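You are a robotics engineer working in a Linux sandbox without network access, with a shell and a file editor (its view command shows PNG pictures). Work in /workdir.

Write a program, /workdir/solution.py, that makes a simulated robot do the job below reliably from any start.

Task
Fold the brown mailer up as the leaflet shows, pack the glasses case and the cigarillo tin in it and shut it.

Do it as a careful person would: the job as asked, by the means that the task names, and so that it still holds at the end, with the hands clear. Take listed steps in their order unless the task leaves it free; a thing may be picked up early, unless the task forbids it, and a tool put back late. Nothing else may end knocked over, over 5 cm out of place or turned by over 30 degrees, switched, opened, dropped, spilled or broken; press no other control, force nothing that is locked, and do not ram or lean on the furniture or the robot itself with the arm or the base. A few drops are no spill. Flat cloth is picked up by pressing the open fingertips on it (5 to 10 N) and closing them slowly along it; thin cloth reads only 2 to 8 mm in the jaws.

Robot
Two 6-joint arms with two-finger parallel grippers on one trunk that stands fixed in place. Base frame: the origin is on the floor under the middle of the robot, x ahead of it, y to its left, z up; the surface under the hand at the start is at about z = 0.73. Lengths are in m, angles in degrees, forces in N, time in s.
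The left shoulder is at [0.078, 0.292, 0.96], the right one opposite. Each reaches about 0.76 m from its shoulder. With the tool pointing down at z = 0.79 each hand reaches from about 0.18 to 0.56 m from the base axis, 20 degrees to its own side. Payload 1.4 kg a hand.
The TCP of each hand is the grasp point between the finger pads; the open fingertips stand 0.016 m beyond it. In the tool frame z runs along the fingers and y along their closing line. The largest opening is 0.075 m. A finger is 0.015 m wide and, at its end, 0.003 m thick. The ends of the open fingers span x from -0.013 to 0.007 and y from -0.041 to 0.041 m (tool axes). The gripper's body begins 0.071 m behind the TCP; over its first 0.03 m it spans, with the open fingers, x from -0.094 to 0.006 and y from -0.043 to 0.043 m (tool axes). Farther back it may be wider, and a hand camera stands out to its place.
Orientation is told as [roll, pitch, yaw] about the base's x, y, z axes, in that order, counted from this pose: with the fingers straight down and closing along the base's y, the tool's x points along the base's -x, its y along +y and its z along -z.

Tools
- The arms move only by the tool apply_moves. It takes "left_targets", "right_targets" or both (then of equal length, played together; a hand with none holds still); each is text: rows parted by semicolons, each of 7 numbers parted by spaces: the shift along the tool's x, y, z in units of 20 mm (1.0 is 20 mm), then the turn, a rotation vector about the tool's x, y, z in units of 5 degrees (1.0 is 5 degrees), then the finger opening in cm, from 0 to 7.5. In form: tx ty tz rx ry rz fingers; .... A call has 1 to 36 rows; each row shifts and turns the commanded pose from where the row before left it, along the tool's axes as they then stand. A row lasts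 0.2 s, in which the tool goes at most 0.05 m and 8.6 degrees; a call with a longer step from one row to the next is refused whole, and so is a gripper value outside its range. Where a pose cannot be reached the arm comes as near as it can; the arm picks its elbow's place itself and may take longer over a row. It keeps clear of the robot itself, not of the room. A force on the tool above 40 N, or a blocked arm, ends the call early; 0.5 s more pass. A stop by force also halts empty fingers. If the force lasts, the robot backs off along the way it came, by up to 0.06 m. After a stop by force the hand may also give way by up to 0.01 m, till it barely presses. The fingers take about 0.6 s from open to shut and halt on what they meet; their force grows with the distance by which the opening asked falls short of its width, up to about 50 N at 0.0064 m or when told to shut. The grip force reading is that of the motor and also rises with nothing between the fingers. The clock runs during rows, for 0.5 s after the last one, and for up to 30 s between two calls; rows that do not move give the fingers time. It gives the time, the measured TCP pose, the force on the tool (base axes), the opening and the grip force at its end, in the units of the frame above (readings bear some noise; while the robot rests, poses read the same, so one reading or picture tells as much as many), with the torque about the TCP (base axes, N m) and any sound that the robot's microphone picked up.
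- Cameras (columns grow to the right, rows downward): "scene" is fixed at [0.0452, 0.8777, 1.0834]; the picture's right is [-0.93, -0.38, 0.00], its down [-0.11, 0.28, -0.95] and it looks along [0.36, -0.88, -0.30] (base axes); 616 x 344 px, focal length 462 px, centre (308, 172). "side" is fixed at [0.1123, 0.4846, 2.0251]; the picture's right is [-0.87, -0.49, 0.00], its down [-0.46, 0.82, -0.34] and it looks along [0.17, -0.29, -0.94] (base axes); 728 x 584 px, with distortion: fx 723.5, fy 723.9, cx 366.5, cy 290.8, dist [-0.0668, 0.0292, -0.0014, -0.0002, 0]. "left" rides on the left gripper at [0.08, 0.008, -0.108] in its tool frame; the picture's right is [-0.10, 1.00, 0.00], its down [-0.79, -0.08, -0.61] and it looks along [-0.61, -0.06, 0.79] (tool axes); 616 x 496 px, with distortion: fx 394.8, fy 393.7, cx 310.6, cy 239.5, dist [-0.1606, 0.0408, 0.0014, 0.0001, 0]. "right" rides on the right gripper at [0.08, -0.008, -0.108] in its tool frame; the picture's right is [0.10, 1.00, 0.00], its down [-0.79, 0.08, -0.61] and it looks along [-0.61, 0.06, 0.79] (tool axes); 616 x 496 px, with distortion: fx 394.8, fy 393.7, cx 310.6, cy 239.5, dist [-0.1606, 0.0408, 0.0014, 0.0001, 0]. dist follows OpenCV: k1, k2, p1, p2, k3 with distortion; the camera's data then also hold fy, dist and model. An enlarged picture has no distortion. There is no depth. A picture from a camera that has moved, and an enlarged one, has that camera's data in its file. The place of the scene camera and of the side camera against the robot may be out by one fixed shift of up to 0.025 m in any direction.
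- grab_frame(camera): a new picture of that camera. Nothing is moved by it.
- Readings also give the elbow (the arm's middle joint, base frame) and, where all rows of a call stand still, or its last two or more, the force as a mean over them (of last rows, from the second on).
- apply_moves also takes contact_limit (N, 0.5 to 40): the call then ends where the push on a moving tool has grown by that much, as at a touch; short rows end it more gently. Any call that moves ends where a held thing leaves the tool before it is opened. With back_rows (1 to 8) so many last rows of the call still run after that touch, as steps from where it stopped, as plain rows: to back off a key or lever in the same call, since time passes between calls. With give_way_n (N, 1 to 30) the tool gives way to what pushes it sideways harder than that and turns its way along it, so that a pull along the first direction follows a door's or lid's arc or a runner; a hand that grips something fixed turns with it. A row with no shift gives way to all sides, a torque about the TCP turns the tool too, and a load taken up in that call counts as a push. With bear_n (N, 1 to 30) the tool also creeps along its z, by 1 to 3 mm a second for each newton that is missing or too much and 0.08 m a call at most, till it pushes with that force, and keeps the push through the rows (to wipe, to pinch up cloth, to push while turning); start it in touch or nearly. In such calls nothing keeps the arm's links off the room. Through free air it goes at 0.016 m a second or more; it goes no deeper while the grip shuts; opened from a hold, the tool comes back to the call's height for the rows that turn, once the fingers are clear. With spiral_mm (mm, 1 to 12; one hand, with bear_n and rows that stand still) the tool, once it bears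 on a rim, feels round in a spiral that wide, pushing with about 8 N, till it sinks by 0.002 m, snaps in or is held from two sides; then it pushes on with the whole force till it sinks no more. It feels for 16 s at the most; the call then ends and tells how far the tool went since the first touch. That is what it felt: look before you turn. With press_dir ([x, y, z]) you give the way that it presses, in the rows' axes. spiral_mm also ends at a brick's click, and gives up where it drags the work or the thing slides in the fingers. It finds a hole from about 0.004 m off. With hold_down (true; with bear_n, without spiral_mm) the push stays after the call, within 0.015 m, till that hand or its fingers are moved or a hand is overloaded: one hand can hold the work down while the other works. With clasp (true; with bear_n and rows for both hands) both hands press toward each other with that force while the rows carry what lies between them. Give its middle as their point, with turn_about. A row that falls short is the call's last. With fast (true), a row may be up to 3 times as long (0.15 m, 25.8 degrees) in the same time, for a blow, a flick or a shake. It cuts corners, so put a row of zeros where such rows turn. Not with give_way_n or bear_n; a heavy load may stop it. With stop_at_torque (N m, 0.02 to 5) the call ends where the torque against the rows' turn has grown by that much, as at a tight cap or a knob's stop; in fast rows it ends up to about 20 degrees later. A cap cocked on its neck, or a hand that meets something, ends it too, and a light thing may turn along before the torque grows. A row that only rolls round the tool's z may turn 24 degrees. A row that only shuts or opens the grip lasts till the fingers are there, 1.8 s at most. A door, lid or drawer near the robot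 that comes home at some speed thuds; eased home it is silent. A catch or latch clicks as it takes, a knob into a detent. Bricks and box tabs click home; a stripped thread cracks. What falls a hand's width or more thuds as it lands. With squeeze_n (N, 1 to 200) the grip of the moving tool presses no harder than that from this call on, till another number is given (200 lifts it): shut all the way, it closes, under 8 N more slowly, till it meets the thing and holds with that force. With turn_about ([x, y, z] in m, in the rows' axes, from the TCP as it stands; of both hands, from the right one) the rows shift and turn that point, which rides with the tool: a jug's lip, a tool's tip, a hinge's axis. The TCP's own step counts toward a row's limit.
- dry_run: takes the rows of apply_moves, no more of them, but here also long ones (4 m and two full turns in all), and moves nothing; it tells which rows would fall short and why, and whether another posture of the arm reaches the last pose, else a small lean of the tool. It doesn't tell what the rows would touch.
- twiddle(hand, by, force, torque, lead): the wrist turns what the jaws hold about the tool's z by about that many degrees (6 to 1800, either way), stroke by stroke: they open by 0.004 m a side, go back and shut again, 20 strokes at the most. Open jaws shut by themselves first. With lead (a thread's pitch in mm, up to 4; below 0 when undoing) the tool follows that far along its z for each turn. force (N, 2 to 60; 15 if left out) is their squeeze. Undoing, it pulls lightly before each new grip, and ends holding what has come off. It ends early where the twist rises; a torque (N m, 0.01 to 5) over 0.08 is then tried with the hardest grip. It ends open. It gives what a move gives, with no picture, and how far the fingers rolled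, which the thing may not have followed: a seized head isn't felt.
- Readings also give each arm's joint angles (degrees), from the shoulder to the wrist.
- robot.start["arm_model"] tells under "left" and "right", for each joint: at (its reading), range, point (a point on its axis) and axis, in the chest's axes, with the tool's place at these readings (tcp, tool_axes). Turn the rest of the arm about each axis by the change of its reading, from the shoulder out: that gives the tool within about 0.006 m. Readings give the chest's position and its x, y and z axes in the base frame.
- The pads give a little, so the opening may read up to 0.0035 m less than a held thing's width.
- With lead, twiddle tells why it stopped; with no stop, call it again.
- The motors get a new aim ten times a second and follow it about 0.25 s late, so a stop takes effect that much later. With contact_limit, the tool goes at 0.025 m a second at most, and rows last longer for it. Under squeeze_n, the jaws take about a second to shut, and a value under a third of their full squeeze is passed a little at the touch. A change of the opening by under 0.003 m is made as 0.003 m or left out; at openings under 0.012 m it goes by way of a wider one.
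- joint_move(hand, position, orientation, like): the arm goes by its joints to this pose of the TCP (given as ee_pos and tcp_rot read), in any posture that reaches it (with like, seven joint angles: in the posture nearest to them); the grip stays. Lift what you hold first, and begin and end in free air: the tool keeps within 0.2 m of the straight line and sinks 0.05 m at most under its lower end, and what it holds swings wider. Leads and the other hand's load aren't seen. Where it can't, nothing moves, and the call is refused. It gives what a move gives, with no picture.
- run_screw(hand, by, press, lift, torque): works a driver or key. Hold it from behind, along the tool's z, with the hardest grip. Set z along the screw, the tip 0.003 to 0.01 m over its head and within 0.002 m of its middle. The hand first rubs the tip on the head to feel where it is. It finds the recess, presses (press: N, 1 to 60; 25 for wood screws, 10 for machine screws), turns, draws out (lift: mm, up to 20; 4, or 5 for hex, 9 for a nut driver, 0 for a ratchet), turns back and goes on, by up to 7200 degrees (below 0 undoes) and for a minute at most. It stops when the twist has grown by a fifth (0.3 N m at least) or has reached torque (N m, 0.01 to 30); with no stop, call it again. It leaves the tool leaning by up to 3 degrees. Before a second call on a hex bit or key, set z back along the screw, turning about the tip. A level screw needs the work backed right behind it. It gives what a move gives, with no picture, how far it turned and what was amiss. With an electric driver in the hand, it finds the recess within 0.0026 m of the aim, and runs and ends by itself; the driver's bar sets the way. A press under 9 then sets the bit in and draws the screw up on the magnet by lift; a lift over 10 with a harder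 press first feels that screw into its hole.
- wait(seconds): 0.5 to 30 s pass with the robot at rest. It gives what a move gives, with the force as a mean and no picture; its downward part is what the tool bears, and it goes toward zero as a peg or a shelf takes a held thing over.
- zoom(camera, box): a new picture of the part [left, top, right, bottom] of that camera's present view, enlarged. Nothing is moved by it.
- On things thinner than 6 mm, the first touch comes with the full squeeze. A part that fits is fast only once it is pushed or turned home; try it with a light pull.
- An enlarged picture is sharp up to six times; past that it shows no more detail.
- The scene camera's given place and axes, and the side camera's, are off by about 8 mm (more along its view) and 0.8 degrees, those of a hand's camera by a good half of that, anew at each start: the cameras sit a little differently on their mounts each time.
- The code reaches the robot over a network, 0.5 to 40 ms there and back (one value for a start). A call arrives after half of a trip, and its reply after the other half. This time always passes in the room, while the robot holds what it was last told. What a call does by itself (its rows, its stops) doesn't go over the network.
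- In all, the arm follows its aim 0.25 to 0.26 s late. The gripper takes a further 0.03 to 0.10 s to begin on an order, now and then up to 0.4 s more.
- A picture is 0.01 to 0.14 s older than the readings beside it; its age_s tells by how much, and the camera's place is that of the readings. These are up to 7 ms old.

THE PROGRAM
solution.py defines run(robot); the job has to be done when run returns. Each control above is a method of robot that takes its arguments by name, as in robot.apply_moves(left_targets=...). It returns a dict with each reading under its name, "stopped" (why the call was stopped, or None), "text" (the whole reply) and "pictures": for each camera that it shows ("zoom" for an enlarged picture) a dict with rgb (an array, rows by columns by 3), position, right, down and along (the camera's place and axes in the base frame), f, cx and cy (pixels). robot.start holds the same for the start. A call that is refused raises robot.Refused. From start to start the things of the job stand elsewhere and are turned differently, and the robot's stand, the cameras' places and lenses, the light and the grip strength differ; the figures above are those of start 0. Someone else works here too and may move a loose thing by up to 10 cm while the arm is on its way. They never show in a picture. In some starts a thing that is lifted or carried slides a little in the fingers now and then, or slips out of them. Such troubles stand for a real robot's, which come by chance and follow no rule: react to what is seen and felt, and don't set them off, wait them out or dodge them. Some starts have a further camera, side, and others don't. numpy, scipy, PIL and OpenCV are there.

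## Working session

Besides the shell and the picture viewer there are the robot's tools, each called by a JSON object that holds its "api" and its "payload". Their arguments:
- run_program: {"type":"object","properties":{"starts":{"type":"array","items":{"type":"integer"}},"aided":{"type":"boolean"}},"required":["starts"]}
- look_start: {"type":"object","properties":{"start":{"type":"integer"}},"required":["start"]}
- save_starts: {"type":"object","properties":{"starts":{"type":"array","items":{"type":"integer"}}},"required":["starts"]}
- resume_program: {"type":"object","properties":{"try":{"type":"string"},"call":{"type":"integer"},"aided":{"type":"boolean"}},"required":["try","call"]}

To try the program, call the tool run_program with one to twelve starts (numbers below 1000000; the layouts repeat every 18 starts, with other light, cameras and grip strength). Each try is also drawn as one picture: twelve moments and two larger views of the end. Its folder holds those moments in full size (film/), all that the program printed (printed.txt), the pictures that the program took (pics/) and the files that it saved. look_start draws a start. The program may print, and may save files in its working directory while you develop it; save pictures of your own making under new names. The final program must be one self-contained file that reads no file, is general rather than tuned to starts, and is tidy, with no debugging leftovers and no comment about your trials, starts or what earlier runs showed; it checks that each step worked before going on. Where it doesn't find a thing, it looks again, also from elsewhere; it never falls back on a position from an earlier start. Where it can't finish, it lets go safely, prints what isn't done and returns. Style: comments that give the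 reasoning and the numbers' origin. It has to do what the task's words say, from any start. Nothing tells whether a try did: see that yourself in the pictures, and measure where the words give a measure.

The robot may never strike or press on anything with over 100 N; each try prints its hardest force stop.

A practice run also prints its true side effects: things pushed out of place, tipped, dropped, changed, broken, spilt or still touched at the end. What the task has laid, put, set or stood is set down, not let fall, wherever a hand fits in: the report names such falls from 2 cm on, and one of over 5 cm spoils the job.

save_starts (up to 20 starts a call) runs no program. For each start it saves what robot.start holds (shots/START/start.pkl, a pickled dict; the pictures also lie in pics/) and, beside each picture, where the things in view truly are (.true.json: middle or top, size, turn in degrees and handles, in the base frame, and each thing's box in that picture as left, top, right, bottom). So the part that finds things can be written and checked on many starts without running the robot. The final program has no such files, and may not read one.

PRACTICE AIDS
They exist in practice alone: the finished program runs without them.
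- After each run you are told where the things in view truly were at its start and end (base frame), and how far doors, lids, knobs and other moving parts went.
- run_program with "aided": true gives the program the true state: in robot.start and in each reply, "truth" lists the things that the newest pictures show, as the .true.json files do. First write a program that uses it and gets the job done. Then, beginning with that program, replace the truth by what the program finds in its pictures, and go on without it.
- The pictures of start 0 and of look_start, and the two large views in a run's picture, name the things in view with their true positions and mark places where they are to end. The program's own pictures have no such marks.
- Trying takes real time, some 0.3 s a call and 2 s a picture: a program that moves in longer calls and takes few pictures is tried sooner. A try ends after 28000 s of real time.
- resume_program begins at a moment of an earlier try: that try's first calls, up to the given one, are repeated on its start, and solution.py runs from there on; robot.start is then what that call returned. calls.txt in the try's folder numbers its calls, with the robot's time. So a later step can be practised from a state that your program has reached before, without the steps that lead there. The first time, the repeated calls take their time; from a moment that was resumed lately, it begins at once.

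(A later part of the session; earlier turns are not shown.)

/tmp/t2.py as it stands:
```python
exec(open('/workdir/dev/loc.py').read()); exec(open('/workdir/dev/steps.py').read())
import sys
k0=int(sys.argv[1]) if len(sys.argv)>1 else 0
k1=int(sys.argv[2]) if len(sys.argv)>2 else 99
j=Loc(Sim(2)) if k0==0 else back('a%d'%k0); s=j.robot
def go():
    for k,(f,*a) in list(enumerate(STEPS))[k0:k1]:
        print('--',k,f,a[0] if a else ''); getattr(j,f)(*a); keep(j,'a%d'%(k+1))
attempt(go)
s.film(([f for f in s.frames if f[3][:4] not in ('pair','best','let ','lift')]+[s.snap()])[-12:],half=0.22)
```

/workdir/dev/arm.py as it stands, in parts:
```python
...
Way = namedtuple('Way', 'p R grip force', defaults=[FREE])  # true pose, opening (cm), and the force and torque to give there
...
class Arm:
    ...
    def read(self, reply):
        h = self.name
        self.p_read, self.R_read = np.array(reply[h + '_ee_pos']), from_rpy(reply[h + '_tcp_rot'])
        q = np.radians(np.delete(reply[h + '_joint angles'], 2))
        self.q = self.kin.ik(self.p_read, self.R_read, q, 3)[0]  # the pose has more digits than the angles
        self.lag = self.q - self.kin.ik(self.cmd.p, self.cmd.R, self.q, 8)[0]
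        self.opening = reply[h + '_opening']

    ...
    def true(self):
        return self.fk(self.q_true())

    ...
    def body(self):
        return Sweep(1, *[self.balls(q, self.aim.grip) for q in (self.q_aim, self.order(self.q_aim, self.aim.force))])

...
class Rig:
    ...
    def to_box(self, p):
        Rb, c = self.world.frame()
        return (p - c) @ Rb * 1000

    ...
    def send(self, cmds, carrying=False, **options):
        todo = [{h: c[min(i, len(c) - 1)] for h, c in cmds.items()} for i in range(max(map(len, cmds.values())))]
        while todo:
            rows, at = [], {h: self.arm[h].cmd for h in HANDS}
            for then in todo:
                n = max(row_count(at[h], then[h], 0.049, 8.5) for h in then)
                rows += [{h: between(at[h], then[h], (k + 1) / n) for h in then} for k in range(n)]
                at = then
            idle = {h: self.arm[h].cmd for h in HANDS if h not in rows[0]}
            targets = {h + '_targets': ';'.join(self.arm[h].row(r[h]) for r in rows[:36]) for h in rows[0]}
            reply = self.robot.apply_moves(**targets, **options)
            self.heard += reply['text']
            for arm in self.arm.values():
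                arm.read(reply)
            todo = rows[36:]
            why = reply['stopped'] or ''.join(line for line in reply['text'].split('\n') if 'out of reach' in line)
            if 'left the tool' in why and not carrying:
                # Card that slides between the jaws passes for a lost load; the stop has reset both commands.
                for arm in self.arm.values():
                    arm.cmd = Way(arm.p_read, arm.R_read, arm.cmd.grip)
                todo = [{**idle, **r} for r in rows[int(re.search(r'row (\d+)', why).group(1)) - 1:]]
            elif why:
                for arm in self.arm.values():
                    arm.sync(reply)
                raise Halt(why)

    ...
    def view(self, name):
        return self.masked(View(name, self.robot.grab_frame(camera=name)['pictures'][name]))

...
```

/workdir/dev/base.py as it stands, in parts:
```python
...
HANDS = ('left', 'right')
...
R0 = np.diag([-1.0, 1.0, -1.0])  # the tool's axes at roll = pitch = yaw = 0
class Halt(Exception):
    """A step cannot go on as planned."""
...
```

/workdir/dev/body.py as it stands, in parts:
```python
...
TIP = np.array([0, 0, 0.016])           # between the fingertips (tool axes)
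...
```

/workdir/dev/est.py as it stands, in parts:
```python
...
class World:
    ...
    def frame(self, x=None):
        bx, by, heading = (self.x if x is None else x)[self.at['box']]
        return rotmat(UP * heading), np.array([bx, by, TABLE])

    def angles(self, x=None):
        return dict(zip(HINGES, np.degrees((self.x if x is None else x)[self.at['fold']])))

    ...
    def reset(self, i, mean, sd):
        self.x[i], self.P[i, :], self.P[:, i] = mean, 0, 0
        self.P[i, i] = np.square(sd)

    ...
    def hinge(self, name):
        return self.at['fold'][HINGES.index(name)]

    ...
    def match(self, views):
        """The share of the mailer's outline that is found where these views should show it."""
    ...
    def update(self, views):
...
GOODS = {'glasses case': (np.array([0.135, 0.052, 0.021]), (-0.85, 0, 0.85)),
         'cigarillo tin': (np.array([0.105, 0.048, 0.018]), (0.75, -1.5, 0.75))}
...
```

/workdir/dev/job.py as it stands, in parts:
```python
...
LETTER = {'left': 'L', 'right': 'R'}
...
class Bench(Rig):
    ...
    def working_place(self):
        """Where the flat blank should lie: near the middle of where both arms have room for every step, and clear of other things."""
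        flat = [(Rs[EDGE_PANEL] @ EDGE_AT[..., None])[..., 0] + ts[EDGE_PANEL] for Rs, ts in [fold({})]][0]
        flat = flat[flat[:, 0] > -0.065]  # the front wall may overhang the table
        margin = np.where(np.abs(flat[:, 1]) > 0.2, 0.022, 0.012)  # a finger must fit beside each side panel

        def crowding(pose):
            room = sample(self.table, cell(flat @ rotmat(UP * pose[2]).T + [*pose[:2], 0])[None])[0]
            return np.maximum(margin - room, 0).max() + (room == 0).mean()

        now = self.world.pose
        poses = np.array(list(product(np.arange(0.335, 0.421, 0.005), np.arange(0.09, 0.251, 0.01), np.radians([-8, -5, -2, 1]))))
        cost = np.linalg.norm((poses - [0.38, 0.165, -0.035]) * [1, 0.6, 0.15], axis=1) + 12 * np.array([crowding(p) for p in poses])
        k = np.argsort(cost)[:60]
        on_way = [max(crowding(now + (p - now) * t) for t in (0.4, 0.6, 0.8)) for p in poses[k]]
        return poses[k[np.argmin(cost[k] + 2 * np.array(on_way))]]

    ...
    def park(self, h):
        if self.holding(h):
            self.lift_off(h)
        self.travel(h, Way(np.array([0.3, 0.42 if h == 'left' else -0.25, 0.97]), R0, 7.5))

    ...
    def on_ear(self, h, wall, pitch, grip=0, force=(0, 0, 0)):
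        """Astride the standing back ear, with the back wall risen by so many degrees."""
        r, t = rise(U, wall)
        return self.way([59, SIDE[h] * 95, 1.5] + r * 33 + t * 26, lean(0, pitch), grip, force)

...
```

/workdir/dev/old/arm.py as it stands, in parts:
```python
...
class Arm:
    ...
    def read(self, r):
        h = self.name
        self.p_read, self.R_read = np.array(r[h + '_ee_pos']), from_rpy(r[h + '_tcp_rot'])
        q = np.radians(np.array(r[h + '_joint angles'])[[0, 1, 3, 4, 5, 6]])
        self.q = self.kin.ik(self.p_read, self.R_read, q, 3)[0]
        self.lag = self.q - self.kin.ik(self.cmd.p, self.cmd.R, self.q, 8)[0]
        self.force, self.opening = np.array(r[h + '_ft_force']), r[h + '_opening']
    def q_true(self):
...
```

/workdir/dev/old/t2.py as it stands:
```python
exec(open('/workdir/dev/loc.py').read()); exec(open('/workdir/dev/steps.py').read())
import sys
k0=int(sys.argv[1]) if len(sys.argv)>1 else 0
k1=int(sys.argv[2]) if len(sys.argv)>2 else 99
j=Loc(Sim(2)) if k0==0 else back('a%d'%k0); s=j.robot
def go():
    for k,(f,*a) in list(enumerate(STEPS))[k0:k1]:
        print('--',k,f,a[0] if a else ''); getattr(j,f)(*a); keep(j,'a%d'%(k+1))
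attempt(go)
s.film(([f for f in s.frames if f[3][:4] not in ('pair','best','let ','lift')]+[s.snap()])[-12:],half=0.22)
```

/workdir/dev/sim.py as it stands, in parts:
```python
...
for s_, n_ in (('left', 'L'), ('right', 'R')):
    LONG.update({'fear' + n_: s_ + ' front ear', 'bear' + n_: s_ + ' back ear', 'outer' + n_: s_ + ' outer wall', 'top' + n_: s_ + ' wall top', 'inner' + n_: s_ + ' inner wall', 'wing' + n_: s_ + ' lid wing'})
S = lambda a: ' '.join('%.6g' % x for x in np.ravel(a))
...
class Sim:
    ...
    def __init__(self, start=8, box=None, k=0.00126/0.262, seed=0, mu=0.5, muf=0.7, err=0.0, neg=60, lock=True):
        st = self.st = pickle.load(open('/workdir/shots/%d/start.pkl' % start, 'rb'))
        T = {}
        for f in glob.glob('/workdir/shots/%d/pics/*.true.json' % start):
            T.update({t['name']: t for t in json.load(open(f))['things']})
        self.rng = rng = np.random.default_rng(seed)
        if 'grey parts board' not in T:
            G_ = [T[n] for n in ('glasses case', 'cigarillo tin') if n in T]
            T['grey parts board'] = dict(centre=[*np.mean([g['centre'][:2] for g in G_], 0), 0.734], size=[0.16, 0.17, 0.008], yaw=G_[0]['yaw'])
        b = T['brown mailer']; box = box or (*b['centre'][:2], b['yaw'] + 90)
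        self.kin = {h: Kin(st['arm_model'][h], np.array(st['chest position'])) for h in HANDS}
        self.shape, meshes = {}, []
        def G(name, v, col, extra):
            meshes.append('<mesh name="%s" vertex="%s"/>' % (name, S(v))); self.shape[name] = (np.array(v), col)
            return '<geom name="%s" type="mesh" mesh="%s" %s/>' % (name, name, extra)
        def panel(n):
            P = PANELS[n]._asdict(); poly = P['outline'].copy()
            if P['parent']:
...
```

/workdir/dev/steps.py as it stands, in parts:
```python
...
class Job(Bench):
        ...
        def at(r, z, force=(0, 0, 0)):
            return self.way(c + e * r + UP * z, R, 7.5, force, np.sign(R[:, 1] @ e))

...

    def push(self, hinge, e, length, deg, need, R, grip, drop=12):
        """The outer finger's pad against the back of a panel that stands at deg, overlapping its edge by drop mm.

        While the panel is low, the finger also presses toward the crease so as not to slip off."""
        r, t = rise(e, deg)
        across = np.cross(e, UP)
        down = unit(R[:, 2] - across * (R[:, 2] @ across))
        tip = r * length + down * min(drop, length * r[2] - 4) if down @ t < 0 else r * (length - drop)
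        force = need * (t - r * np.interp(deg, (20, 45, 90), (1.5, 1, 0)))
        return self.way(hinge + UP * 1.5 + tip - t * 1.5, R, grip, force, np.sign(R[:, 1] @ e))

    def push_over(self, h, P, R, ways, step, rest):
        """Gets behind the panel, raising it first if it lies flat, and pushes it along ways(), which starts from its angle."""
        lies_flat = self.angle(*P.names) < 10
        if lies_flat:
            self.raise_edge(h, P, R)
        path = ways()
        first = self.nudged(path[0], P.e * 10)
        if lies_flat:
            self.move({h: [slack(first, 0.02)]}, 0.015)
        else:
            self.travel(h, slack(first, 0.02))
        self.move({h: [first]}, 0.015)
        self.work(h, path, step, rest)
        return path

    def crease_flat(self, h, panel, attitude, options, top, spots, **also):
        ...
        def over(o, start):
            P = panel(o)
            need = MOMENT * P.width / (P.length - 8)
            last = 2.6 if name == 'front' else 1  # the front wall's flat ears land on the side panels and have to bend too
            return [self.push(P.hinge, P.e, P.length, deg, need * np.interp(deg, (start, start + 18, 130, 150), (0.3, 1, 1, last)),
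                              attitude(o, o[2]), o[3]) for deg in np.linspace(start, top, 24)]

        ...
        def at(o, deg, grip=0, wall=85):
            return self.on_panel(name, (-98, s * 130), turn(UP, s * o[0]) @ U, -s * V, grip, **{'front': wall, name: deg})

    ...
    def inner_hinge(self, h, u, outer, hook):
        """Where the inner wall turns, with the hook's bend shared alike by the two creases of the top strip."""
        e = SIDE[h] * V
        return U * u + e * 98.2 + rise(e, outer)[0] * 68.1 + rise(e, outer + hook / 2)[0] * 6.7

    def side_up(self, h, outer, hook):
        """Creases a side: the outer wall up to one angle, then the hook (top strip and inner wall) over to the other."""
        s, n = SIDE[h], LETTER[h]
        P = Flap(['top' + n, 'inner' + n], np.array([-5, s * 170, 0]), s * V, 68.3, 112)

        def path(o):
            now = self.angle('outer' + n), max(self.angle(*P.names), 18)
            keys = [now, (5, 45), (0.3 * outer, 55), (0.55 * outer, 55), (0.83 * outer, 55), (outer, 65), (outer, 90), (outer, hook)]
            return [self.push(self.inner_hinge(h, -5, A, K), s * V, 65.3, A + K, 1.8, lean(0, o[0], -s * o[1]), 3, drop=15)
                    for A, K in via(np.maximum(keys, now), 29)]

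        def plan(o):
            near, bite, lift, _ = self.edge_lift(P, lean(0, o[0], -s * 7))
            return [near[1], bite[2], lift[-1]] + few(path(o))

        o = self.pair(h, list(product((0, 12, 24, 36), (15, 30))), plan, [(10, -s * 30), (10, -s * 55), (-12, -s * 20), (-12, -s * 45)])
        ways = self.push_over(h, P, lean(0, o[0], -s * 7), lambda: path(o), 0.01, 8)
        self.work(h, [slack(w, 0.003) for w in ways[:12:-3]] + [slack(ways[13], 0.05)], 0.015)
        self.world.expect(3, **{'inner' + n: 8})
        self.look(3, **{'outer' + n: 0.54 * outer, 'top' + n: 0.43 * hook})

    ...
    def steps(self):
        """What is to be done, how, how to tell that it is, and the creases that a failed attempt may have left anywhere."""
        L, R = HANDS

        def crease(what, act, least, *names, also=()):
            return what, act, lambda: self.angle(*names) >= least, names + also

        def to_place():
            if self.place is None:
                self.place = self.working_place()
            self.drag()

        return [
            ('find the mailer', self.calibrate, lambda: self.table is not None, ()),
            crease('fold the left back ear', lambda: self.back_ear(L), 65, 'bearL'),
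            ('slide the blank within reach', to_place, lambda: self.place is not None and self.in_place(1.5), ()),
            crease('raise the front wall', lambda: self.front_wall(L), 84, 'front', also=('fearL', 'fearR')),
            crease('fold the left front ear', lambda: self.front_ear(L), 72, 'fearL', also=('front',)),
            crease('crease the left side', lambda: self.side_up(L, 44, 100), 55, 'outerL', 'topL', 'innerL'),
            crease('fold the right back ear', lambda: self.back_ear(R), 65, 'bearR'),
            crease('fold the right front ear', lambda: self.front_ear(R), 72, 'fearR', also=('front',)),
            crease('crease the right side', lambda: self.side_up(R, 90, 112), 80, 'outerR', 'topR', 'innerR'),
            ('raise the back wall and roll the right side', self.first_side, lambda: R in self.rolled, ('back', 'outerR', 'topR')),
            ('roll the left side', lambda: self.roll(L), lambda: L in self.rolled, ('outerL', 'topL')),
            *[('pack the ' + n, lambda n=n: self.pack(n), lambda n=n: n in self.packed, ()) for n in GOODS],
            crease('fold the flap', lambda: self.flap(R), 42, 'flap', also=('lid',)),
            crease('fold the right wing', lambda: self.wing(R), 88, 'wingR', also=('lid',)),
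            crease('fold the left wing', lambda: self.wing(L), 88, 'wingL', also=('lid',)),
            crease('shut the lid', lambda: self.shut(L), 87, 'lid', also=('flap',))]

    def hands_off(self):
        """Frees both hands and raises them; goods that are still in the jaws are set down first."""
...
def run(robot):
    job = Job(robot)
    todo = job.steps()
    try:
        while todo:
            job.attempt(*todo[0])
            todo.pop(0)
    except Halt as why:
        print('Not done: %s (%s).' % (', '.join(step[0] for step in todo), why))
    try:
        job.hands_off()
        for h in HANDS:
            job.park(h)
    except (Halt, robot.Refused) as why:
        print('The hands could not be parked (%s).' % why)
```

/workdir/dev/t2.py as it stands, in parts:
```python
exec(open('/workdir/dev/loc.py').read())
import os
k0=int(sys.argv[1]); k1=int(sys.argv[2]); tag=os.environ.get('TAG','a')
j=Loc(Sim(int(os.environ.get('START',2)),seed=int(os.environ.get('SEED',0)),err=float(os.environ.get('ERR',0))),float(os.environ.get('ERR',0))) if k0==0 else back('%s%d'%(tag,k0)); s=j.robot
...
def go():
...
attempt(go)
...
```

```bash
cd /workdir/dev; python3 - <<'EOF'
s=open('steps.py').read()
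s=s.replace("def push(self, hinge, e, length, deg, need, R, grip, drop=12):","def push(self, hinge, e, length, deg, need, R, grip, drop=12, press=2.2):")
s=s.replace("np.interp(deg, (20, 45, 90), (1.5, 1, 0))","np.interp(deg, (20, 45, 90), (press, 0.6 * press, 0))")
s=s.replace("attitude(o, o[2]), o[3]) for deg","attitude(o, o[2]), o[3], press=press) for deg")
s=s.replace("            last = 2.6 if name == 'front' else 1  # the front wall's flat ears land on the side panels and have to bend too\n","            # The front wall's flat ears land on the side panels at the end and have to bend too.\n            last, press = (2.6, 1.6) if name == 'front' else (1, 2)\n")
s=s.replace("3, drop=15)","3, 15, 2.5)")
open('steps.py','w').write(s)
EOF
cat > dbg.py <<'EOF'


import pickle, sys, time, traceback
np.set_printoptions(precision=1, suppress=True, linewidth=200)
SHORT = {'front wall': 'front', 'back wall': 'back', 'lid': 'lid'}
for _s, _n in LETTER.items():
    SHORT.update({_s + ' front ear': 'fear' + _n, _s + ' back ear': 'bear' + _n, _s + ' outer wall': 'outer' + _n, _s + ' wall top': 'top' + _n, _s + ' inner wall': 'inner' + _n, _s + ' lid wing': 'wing' + _n})
def truth(r):
    return {t['name'].replace('brown mailer', '').strip() or 'box': t for t in r.get('truth') or []}
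def tangles(T):
    return {SHORT.get(n, 'flap' if 'flap' in n else n): t['now'] for n, t in T.items() if 'now' in t}
class Counted:
    def __init__(self, robot, n=0): self._r, self.n, self.start, self.Refused, self.last, self.pics, self.T = robot, n, robot.start, robot.Refused, robot.start, {}, truth(robot.start)
    def __getattr__(self, k):
        def f(**kw):
            r = self.last = getattr(self._r, k)(**kw); self.n += 1
            if k == 'grab_frame' and kw['camera'] != 'scene' or k == 'apply_moves': self.T = {**self.T, **truth(r)}
            else: self.T = {**self.T, **truth(r)}
            if r.get('stopped'): log('   STOP', r['stopped'][:150])
            if 'click' in r['text'] or 'thud' in r['text']: log('   SOUND', re.findall(r'click|thud', r['text']))
            return r
        return f
def log(*a, show=False):
    s = ' '.join(map(str, a)); open('log.txt', 'a').write(s + '\n')
    if show: print(s)
FIX = True
class Job(Job):
    def __init__(self, robot):
        super().__init__(Counted(robot)); self.shown = {}; self.k = 0
    def changes(self):
        T = self.robot.T; new = {n: a for n, a in tangles(T).items() if abs(a - self.shown.get(n, 0)) > 0.9}; self.shown.update(new); b = T.get('box')
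        s = ' '.join('%s=%.0f' % x for x in new.items())
        for n in ['box'] + list(GOODS):
            if n in T:
                t = '%s %.0f %.0f%s %.0f t%.0f' % (n[-4:], *np.array(T[n]['centre'][:2]) * 1000, '' if n == 'box' else ' %.0f' % (T[n]['centre'][2] * 1000), T[n].get('yaw', 0) + 90, T[n].get('tilt', 0))
                if self.shown.get('_' + n) != t: s += ' ' + t; self.shown['_' + n] = t
        return s
    def where(self):
        f = sys._getframe(2)
        while f.f_code.co_name in ('work', 'push_over') and f.f_back: f = f.f_back
        return '%5.1f #%d %s:%d' % (self.robot.last['time_s'], self.robot.n, f.f_code.co_name, f.f_lineno)
    def move(self, ways, *a, **k):
        try: super().move(ways, *a, **k)
        finally:
            out = []
            for h in ways:
                arm = self.arm[h]; p, R = arm.true(); Rb = self.world.frame()[0]
                out.append('%s %s e%s g%.0f F%s' % (h[0], self.to_box(p + R @ TIP).round().astype(int), ((p + R @ TIP - arm.aim.p - arm.aim.R @ TIP) @ Rb * 1000).round().astype(int), arm.opening * 1000, (np.array(self.robot.last[h + '_ft_force']) @ Rb).round().astype(int)))
            log(self.where(), '|', self.changes(), '|', re.sub(r'\[ +', '[', re.sub(' +', ' ', ' '.join(out))))
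    def masked(self, view):
        view.n = self.robot.n
        return super().masked(view)
    def errors(self):
        T = self.robot.T; W = self.world
        if 'box' not in T: return None, {}
        box = np.r_[T['box']['centre'][:2], np.radians(T['box']['yaw'] + 90)]; A = W.angles()
        return box, {n: A[n] - a for n, a in tangles(T).items() if n in A}
    def record(self, kind, pre, views, args, where):
        W = self.world; box, E = self.errors()
        slim = [{k: cv2.imencode('.png', a)[1] if k == 'hidden' else a for k, a in vars(v).items() if k not in ('rgb', 'warm', 'light')} for v in views]
        pickle.dump(dict(kind=kind, where=where, pre=pre, post=(W.x.copy(), W.P.copy()), views=slim, args=args, box=box, folds=tangles(self.robot.T)), open('looks.pkl', 'ab'))
        if box is None: return log(where, kind, 'm%.2f' % W.match(views), W.pose * [1000, 1000, 57.3], ' '.join('%s=%.0f' % x for x in W.angles().items() if abs(x[1]) > 2))
        d = (W.pose - box) * [1000, 1000, 57.3]; bad = {}
        for n in 'LR':
            if 'top' + n in E and 'inner' + n in E: E['top' + n] += E.pop('inner' + n)
        bad = [n for n, e in E.items() if abs(e) > 9]
        log(where, kind.upper(), 'm%.2f' % W.match(views), 'box', d, ' '.join('%s%+.0f' % x for x in E.items() if abs(x[1]) > 2.5), 'FIXED' * bool(FIX and bad))
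        if FIX:
            for n in bad:
                for m in [n] + ['inner' + n[-1]] * (n[:3] == 'top'): W.reset(W.hinge(m), np.radians(tangles(self.robot.T)[m]), 0.03)
    def close_up(self):
        v = super().close_up(); self.seen.append(v); return v
    seen = []
    def view(self, name):
        v = super().view(name); self.seen.append(v); return v
    def look(self, slid=1.5, sd=8, **folds):
        W = self.world; pre = W.x.copy(), W.P.copy(), list(W.doubted); self.seen = []; t = time.process_time()
        try: return super().look(slid, sd, **folds)
        finally: self.record('look', pre, self.seen, (slid, sd, folds), self.where() + ' %.1fs' % (time.process_time() - t)); self.seen = []
    def calibrate(self):
        W = self.world; pre = W.x.copy(), W.P.copy(), list(W.doubted); self.seen = []
        pickle.dump({h: vars(k) for h, k in W.kin.items()}, open('kin.pkl', 'wb'))
        try: super().calibrate()
        finally: self.record('calib', pre, self.seen, (), self.where()); self.seen = []
        log('arms', *[np.degrees(W.x[W.at[h]][:6]) for h in HANDS], *[W.x[W.at[h + ' cam'][:3]] * 1000 for h in HANDS], {n: p * [1000, 1000, 57.3] for n, p in self.goods.items()})
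    def hold(self, h, w):
        log('   hold', h, self.to_box(w.p + w.R @ TIP).round(), Rotation.from_matrix(self.world.frame()[0].T @ w.R @ R0.T).as_euler('xyz', degrees=True).round()); super().hold(h, w)
    def pair(self, *a, **k):
        o = super().pair(*a, **k); log('   option', o); return o
    def best(self, *a, **k):
        o = super().best(*a, **k); log('   best', o); return o
    def recover(self, trouble, creases):
        log('%5.1f #%d TROUBLE' % (self.robot.last['time_s'], self.robot.n), str(trouble)[:90], show=True); super().recover(trouble, creases)
    def attempt(self, what, *a):
        log('--', self.k, what, '#%d' % self.robot.n)
        try: super().attempt(what, *a)
        except Halt: raise
        except Exception:
            log(traceback.format_exc()[-600:], show=True); raise Halt('error')
        self.k += 1; r, self.robot, self.seen = self.robot, None, []
        pickle.dump(dict(n=r.n, T=r.T, world={k: v for k, v in vars(self.world).items() if k != 'kin'}, kin={h: vars(k) for h, k in self.world.kin.items()}, scene=vars(self.scene),
                         arm={h: {k: tuple(v) if k in ('aim', 'cmd') else v for k, v in vars(a).items() if k not in ('world', 'kin')} for h, a in self.arm.items()},
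                         extra={k: v for k, v in vars(self).items() if k not in ('robot', 'world', 'arm', 'scene')}), open('s%d.pkl' % self.k, 'wb'))
        self.robot = r
def load(robot, path):
    d = pickle.load(open(path, 'rb'))
    def make(cls, v): o = object.__new__(cls); vars(o).update(v); return o
    j = make(Job, d['extra']); j.robot = Counted(robot, d['n']); j.robot.T = d['T']; j.scene = make(View, d['scene'])
    j.world = make(World, d['world']); j.world.kin = {h: make(Kin, d['kin'][h]) for h in HANDS}; j.arm = {}
    for h in HANDS:
        a = j.arm[h] = make(Arm, d['arm'][h]); a.aim, a.cmd, a.world, a.kin = Way(*a.aim), Way(*a.cmd), j.world, j.world.kin[h]
    pickle.dump(d['kin'], open('kin.pkl', 'wb'))
    return j
RESUME, LAST = None, 99
def run(robot):
    job = load(robot, RESUME) if RESUME else Job(robot)
    todo = job.steps()[job.k:LAST]
    try:
        while todo:
            job.attempt(*todo[0]); todo.pop(0)
    except Halt as why:
        log('Not done: %s (%s).' % (todo[0][0], why), show=True)
    try:
        job.hands_off()
        for h in HANDS: job.park(h)
    except (Halt, robot.Refused) as why:
        log('The hands could not be parked (%s).' % why, show=True)
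    log('END %.0f s' % job.robot.last['time_s'], show=True)
EOF
cat > all.sh <<'EOF'
#!/bin/bash
# all.sh [extra python line] : debug build ; all.sh final : final build
cd /workdir/dev
if [ "$1" = final ]; then ./mk.sh base.py body.py vis.py est.py arm.py job.py steps.py; else echo "$1" > /tmp/extra.py; ./mk.sh base.py body.py vis.py est.py arm.py job.py steps.py dbg.py /tmp/extra.py; fi
EOF
chmod +x all.sh; (timeout 550 python3 t2.py 8 99 > /tmp/oa 2>&1 &  TAG=b START=0 FOOT=0.65 timeout 550 python3 t2.py 8 99 > /tmp/ob 2>&1; wait); cat /tmp/oa /tmp/ob | cut -c1-200; grep -n "front" ../runs/039_start2/printed.txt | head -8 | cut -c1-200
```

```text
HALT it does not stay
HALT it does not stay
1:-- 2 front_wall left
3: 92.9 #63 lifted | front=42 box 380 141 -4 t0 | [-72.  25.  53.] F[-8.  2.  0.] [ 27. -15.   3.] F[ 5. -2. 22.]
4: 94.7 #65 let go | front=16 box 380 141 -4 t0 | [-105.   25.   48.] F[ 2. -1. -1.] [ 27. -15.   3.] F[ 1. -1. 22.]
5:106.7 #68 over | front=149 fearL=-35 fearR=-37 box 380 142 -4 t0 | [16. 18. 37.] F[-6.  2. 14.] [ 28. -15.   3.] F[ 1. -2. 21.]
6:109.7 #71 rest | front=84 fearL=-16 fearR=-16 box 380 142 -4 t0 | [-34.  21. 103.] F[ 0. -0. -2.] [ 29. -14.   5.] F[-2. -2. 22.]
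8:-- 3 front_ear left
11:117.0 #77 gripped | front=91 box 380 142 -4 t0 | [-68. 132.  42.] F[-2. -1.  1.] [ 29. -14.   5.] F[-1. -3. 22.]
13:129.6 #83 rest | fearL=85 front=85 box 380 142 -4 t0 | [-15.  96.  90.] F[-0. -0. -2.] [ 29. -14.   5.] F[-1. -2. 21.]
```

```bash
cd /workdir/dev; ls; timeout 550 python3 t2.py 8 9 v 2>&1 | cut -c1-170 | sed -n '4,16p'
```

```text
all.sh
arm.py
base.py
body.py
dbg.py
est.py
job.py
loc.py
mk.sh
old
rec.py
sheet.py
sim.py
steps.py
t2.py
vis.py
225.9 raise_edge:35 |  | box 393 172 -5.8 t0 | Rfm0/table:9.9 base/Lfp0:27.5 innerR/Rfm0:5.7
229.4 raise_edge:36 | outerR=2 topR=32 innerR=24 | box 393 172 -5.8 t0 | Rfm0/table:2.1 base/Lfp0:27.6 innerR/Rfm0:5.5
231.5 raise_edge:37 | outerR=-0 topR=11 innerR=7 | box 392 172 -5.7 t0 | base/Lfp0:27.5 innerR/Rfm0:3.5
232.4 side_up:166 |  | box 392 172 -5.7 t0 | base/Lfp0:26.3
233.3 side_up:166 | topR=9 innerR=5 | box 392 172 -5.6 t0 | base/Lfp0:26.3 innerR/Rfp0:0.4
245.1 side_up:166 | topR=12 innerR=7 | box 392 172 -5.3 t0 | base/Lfp0:27.6 innerR/Rfp0:0.2 innerR/Rfm0:4.9
248.8 side_up:167 |  | box 391 172 -5.2 t0 | base/Lfp0:27.1
251.8 side_up:166 | topR=10 | box 391 171 -5.0 t0 | base/Lfp0:27.5 innerR/Rfp0:0.4
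263.6 side_up:166 | topR=13 | box 390 171 -4.6 t0 | base/Lfp0:27.5 innerR/Rfp0:0.3 innerR/Rfm0:5.0
267.3 side_up:167 |  | box 389 171 -4.5 t0 | base/Lfp0:27.4
270.3 side_up:166 | topR=11 | box 389 171 -4.4 t0 | base/Lfp0:27.3 innerR/Rfp0:0.2
282.1 side_up:166 | topR=13 | box 388 171 -4.0 t0 | base/Lfp0:27.3 innerR/Rfp0:0.1 innerR/Rfm0:4.9 fearR/outerR:0.1
285.8 side_up:167 |  | box 388 171 -3.9 t0 | base/Lfp0:27.1
```

```bash
cd /workdir && ls dev && wc -l dev/*.py
```

```text
all.sh
arm.py
base.py
body.py
dbg.py
est.py
job.py
loc.py
mk.sh
old
rec.py
sheet.py
sim.py
steps.py
t2.py
vis.py
   297 dev/arm.py
    97 dev/base.py
    64 dev/body.py
   128 dev/dbg.py
   359 dev/est.py
   253 dev/job.py
    72 dev/loc.py
    25 dev/rec.py
    17 dev/sheet.py
   198 dev/sim.py
   536 dev/steps.py
    10 dev/t2.py
   184 dev/vis.py
  2240 total
```

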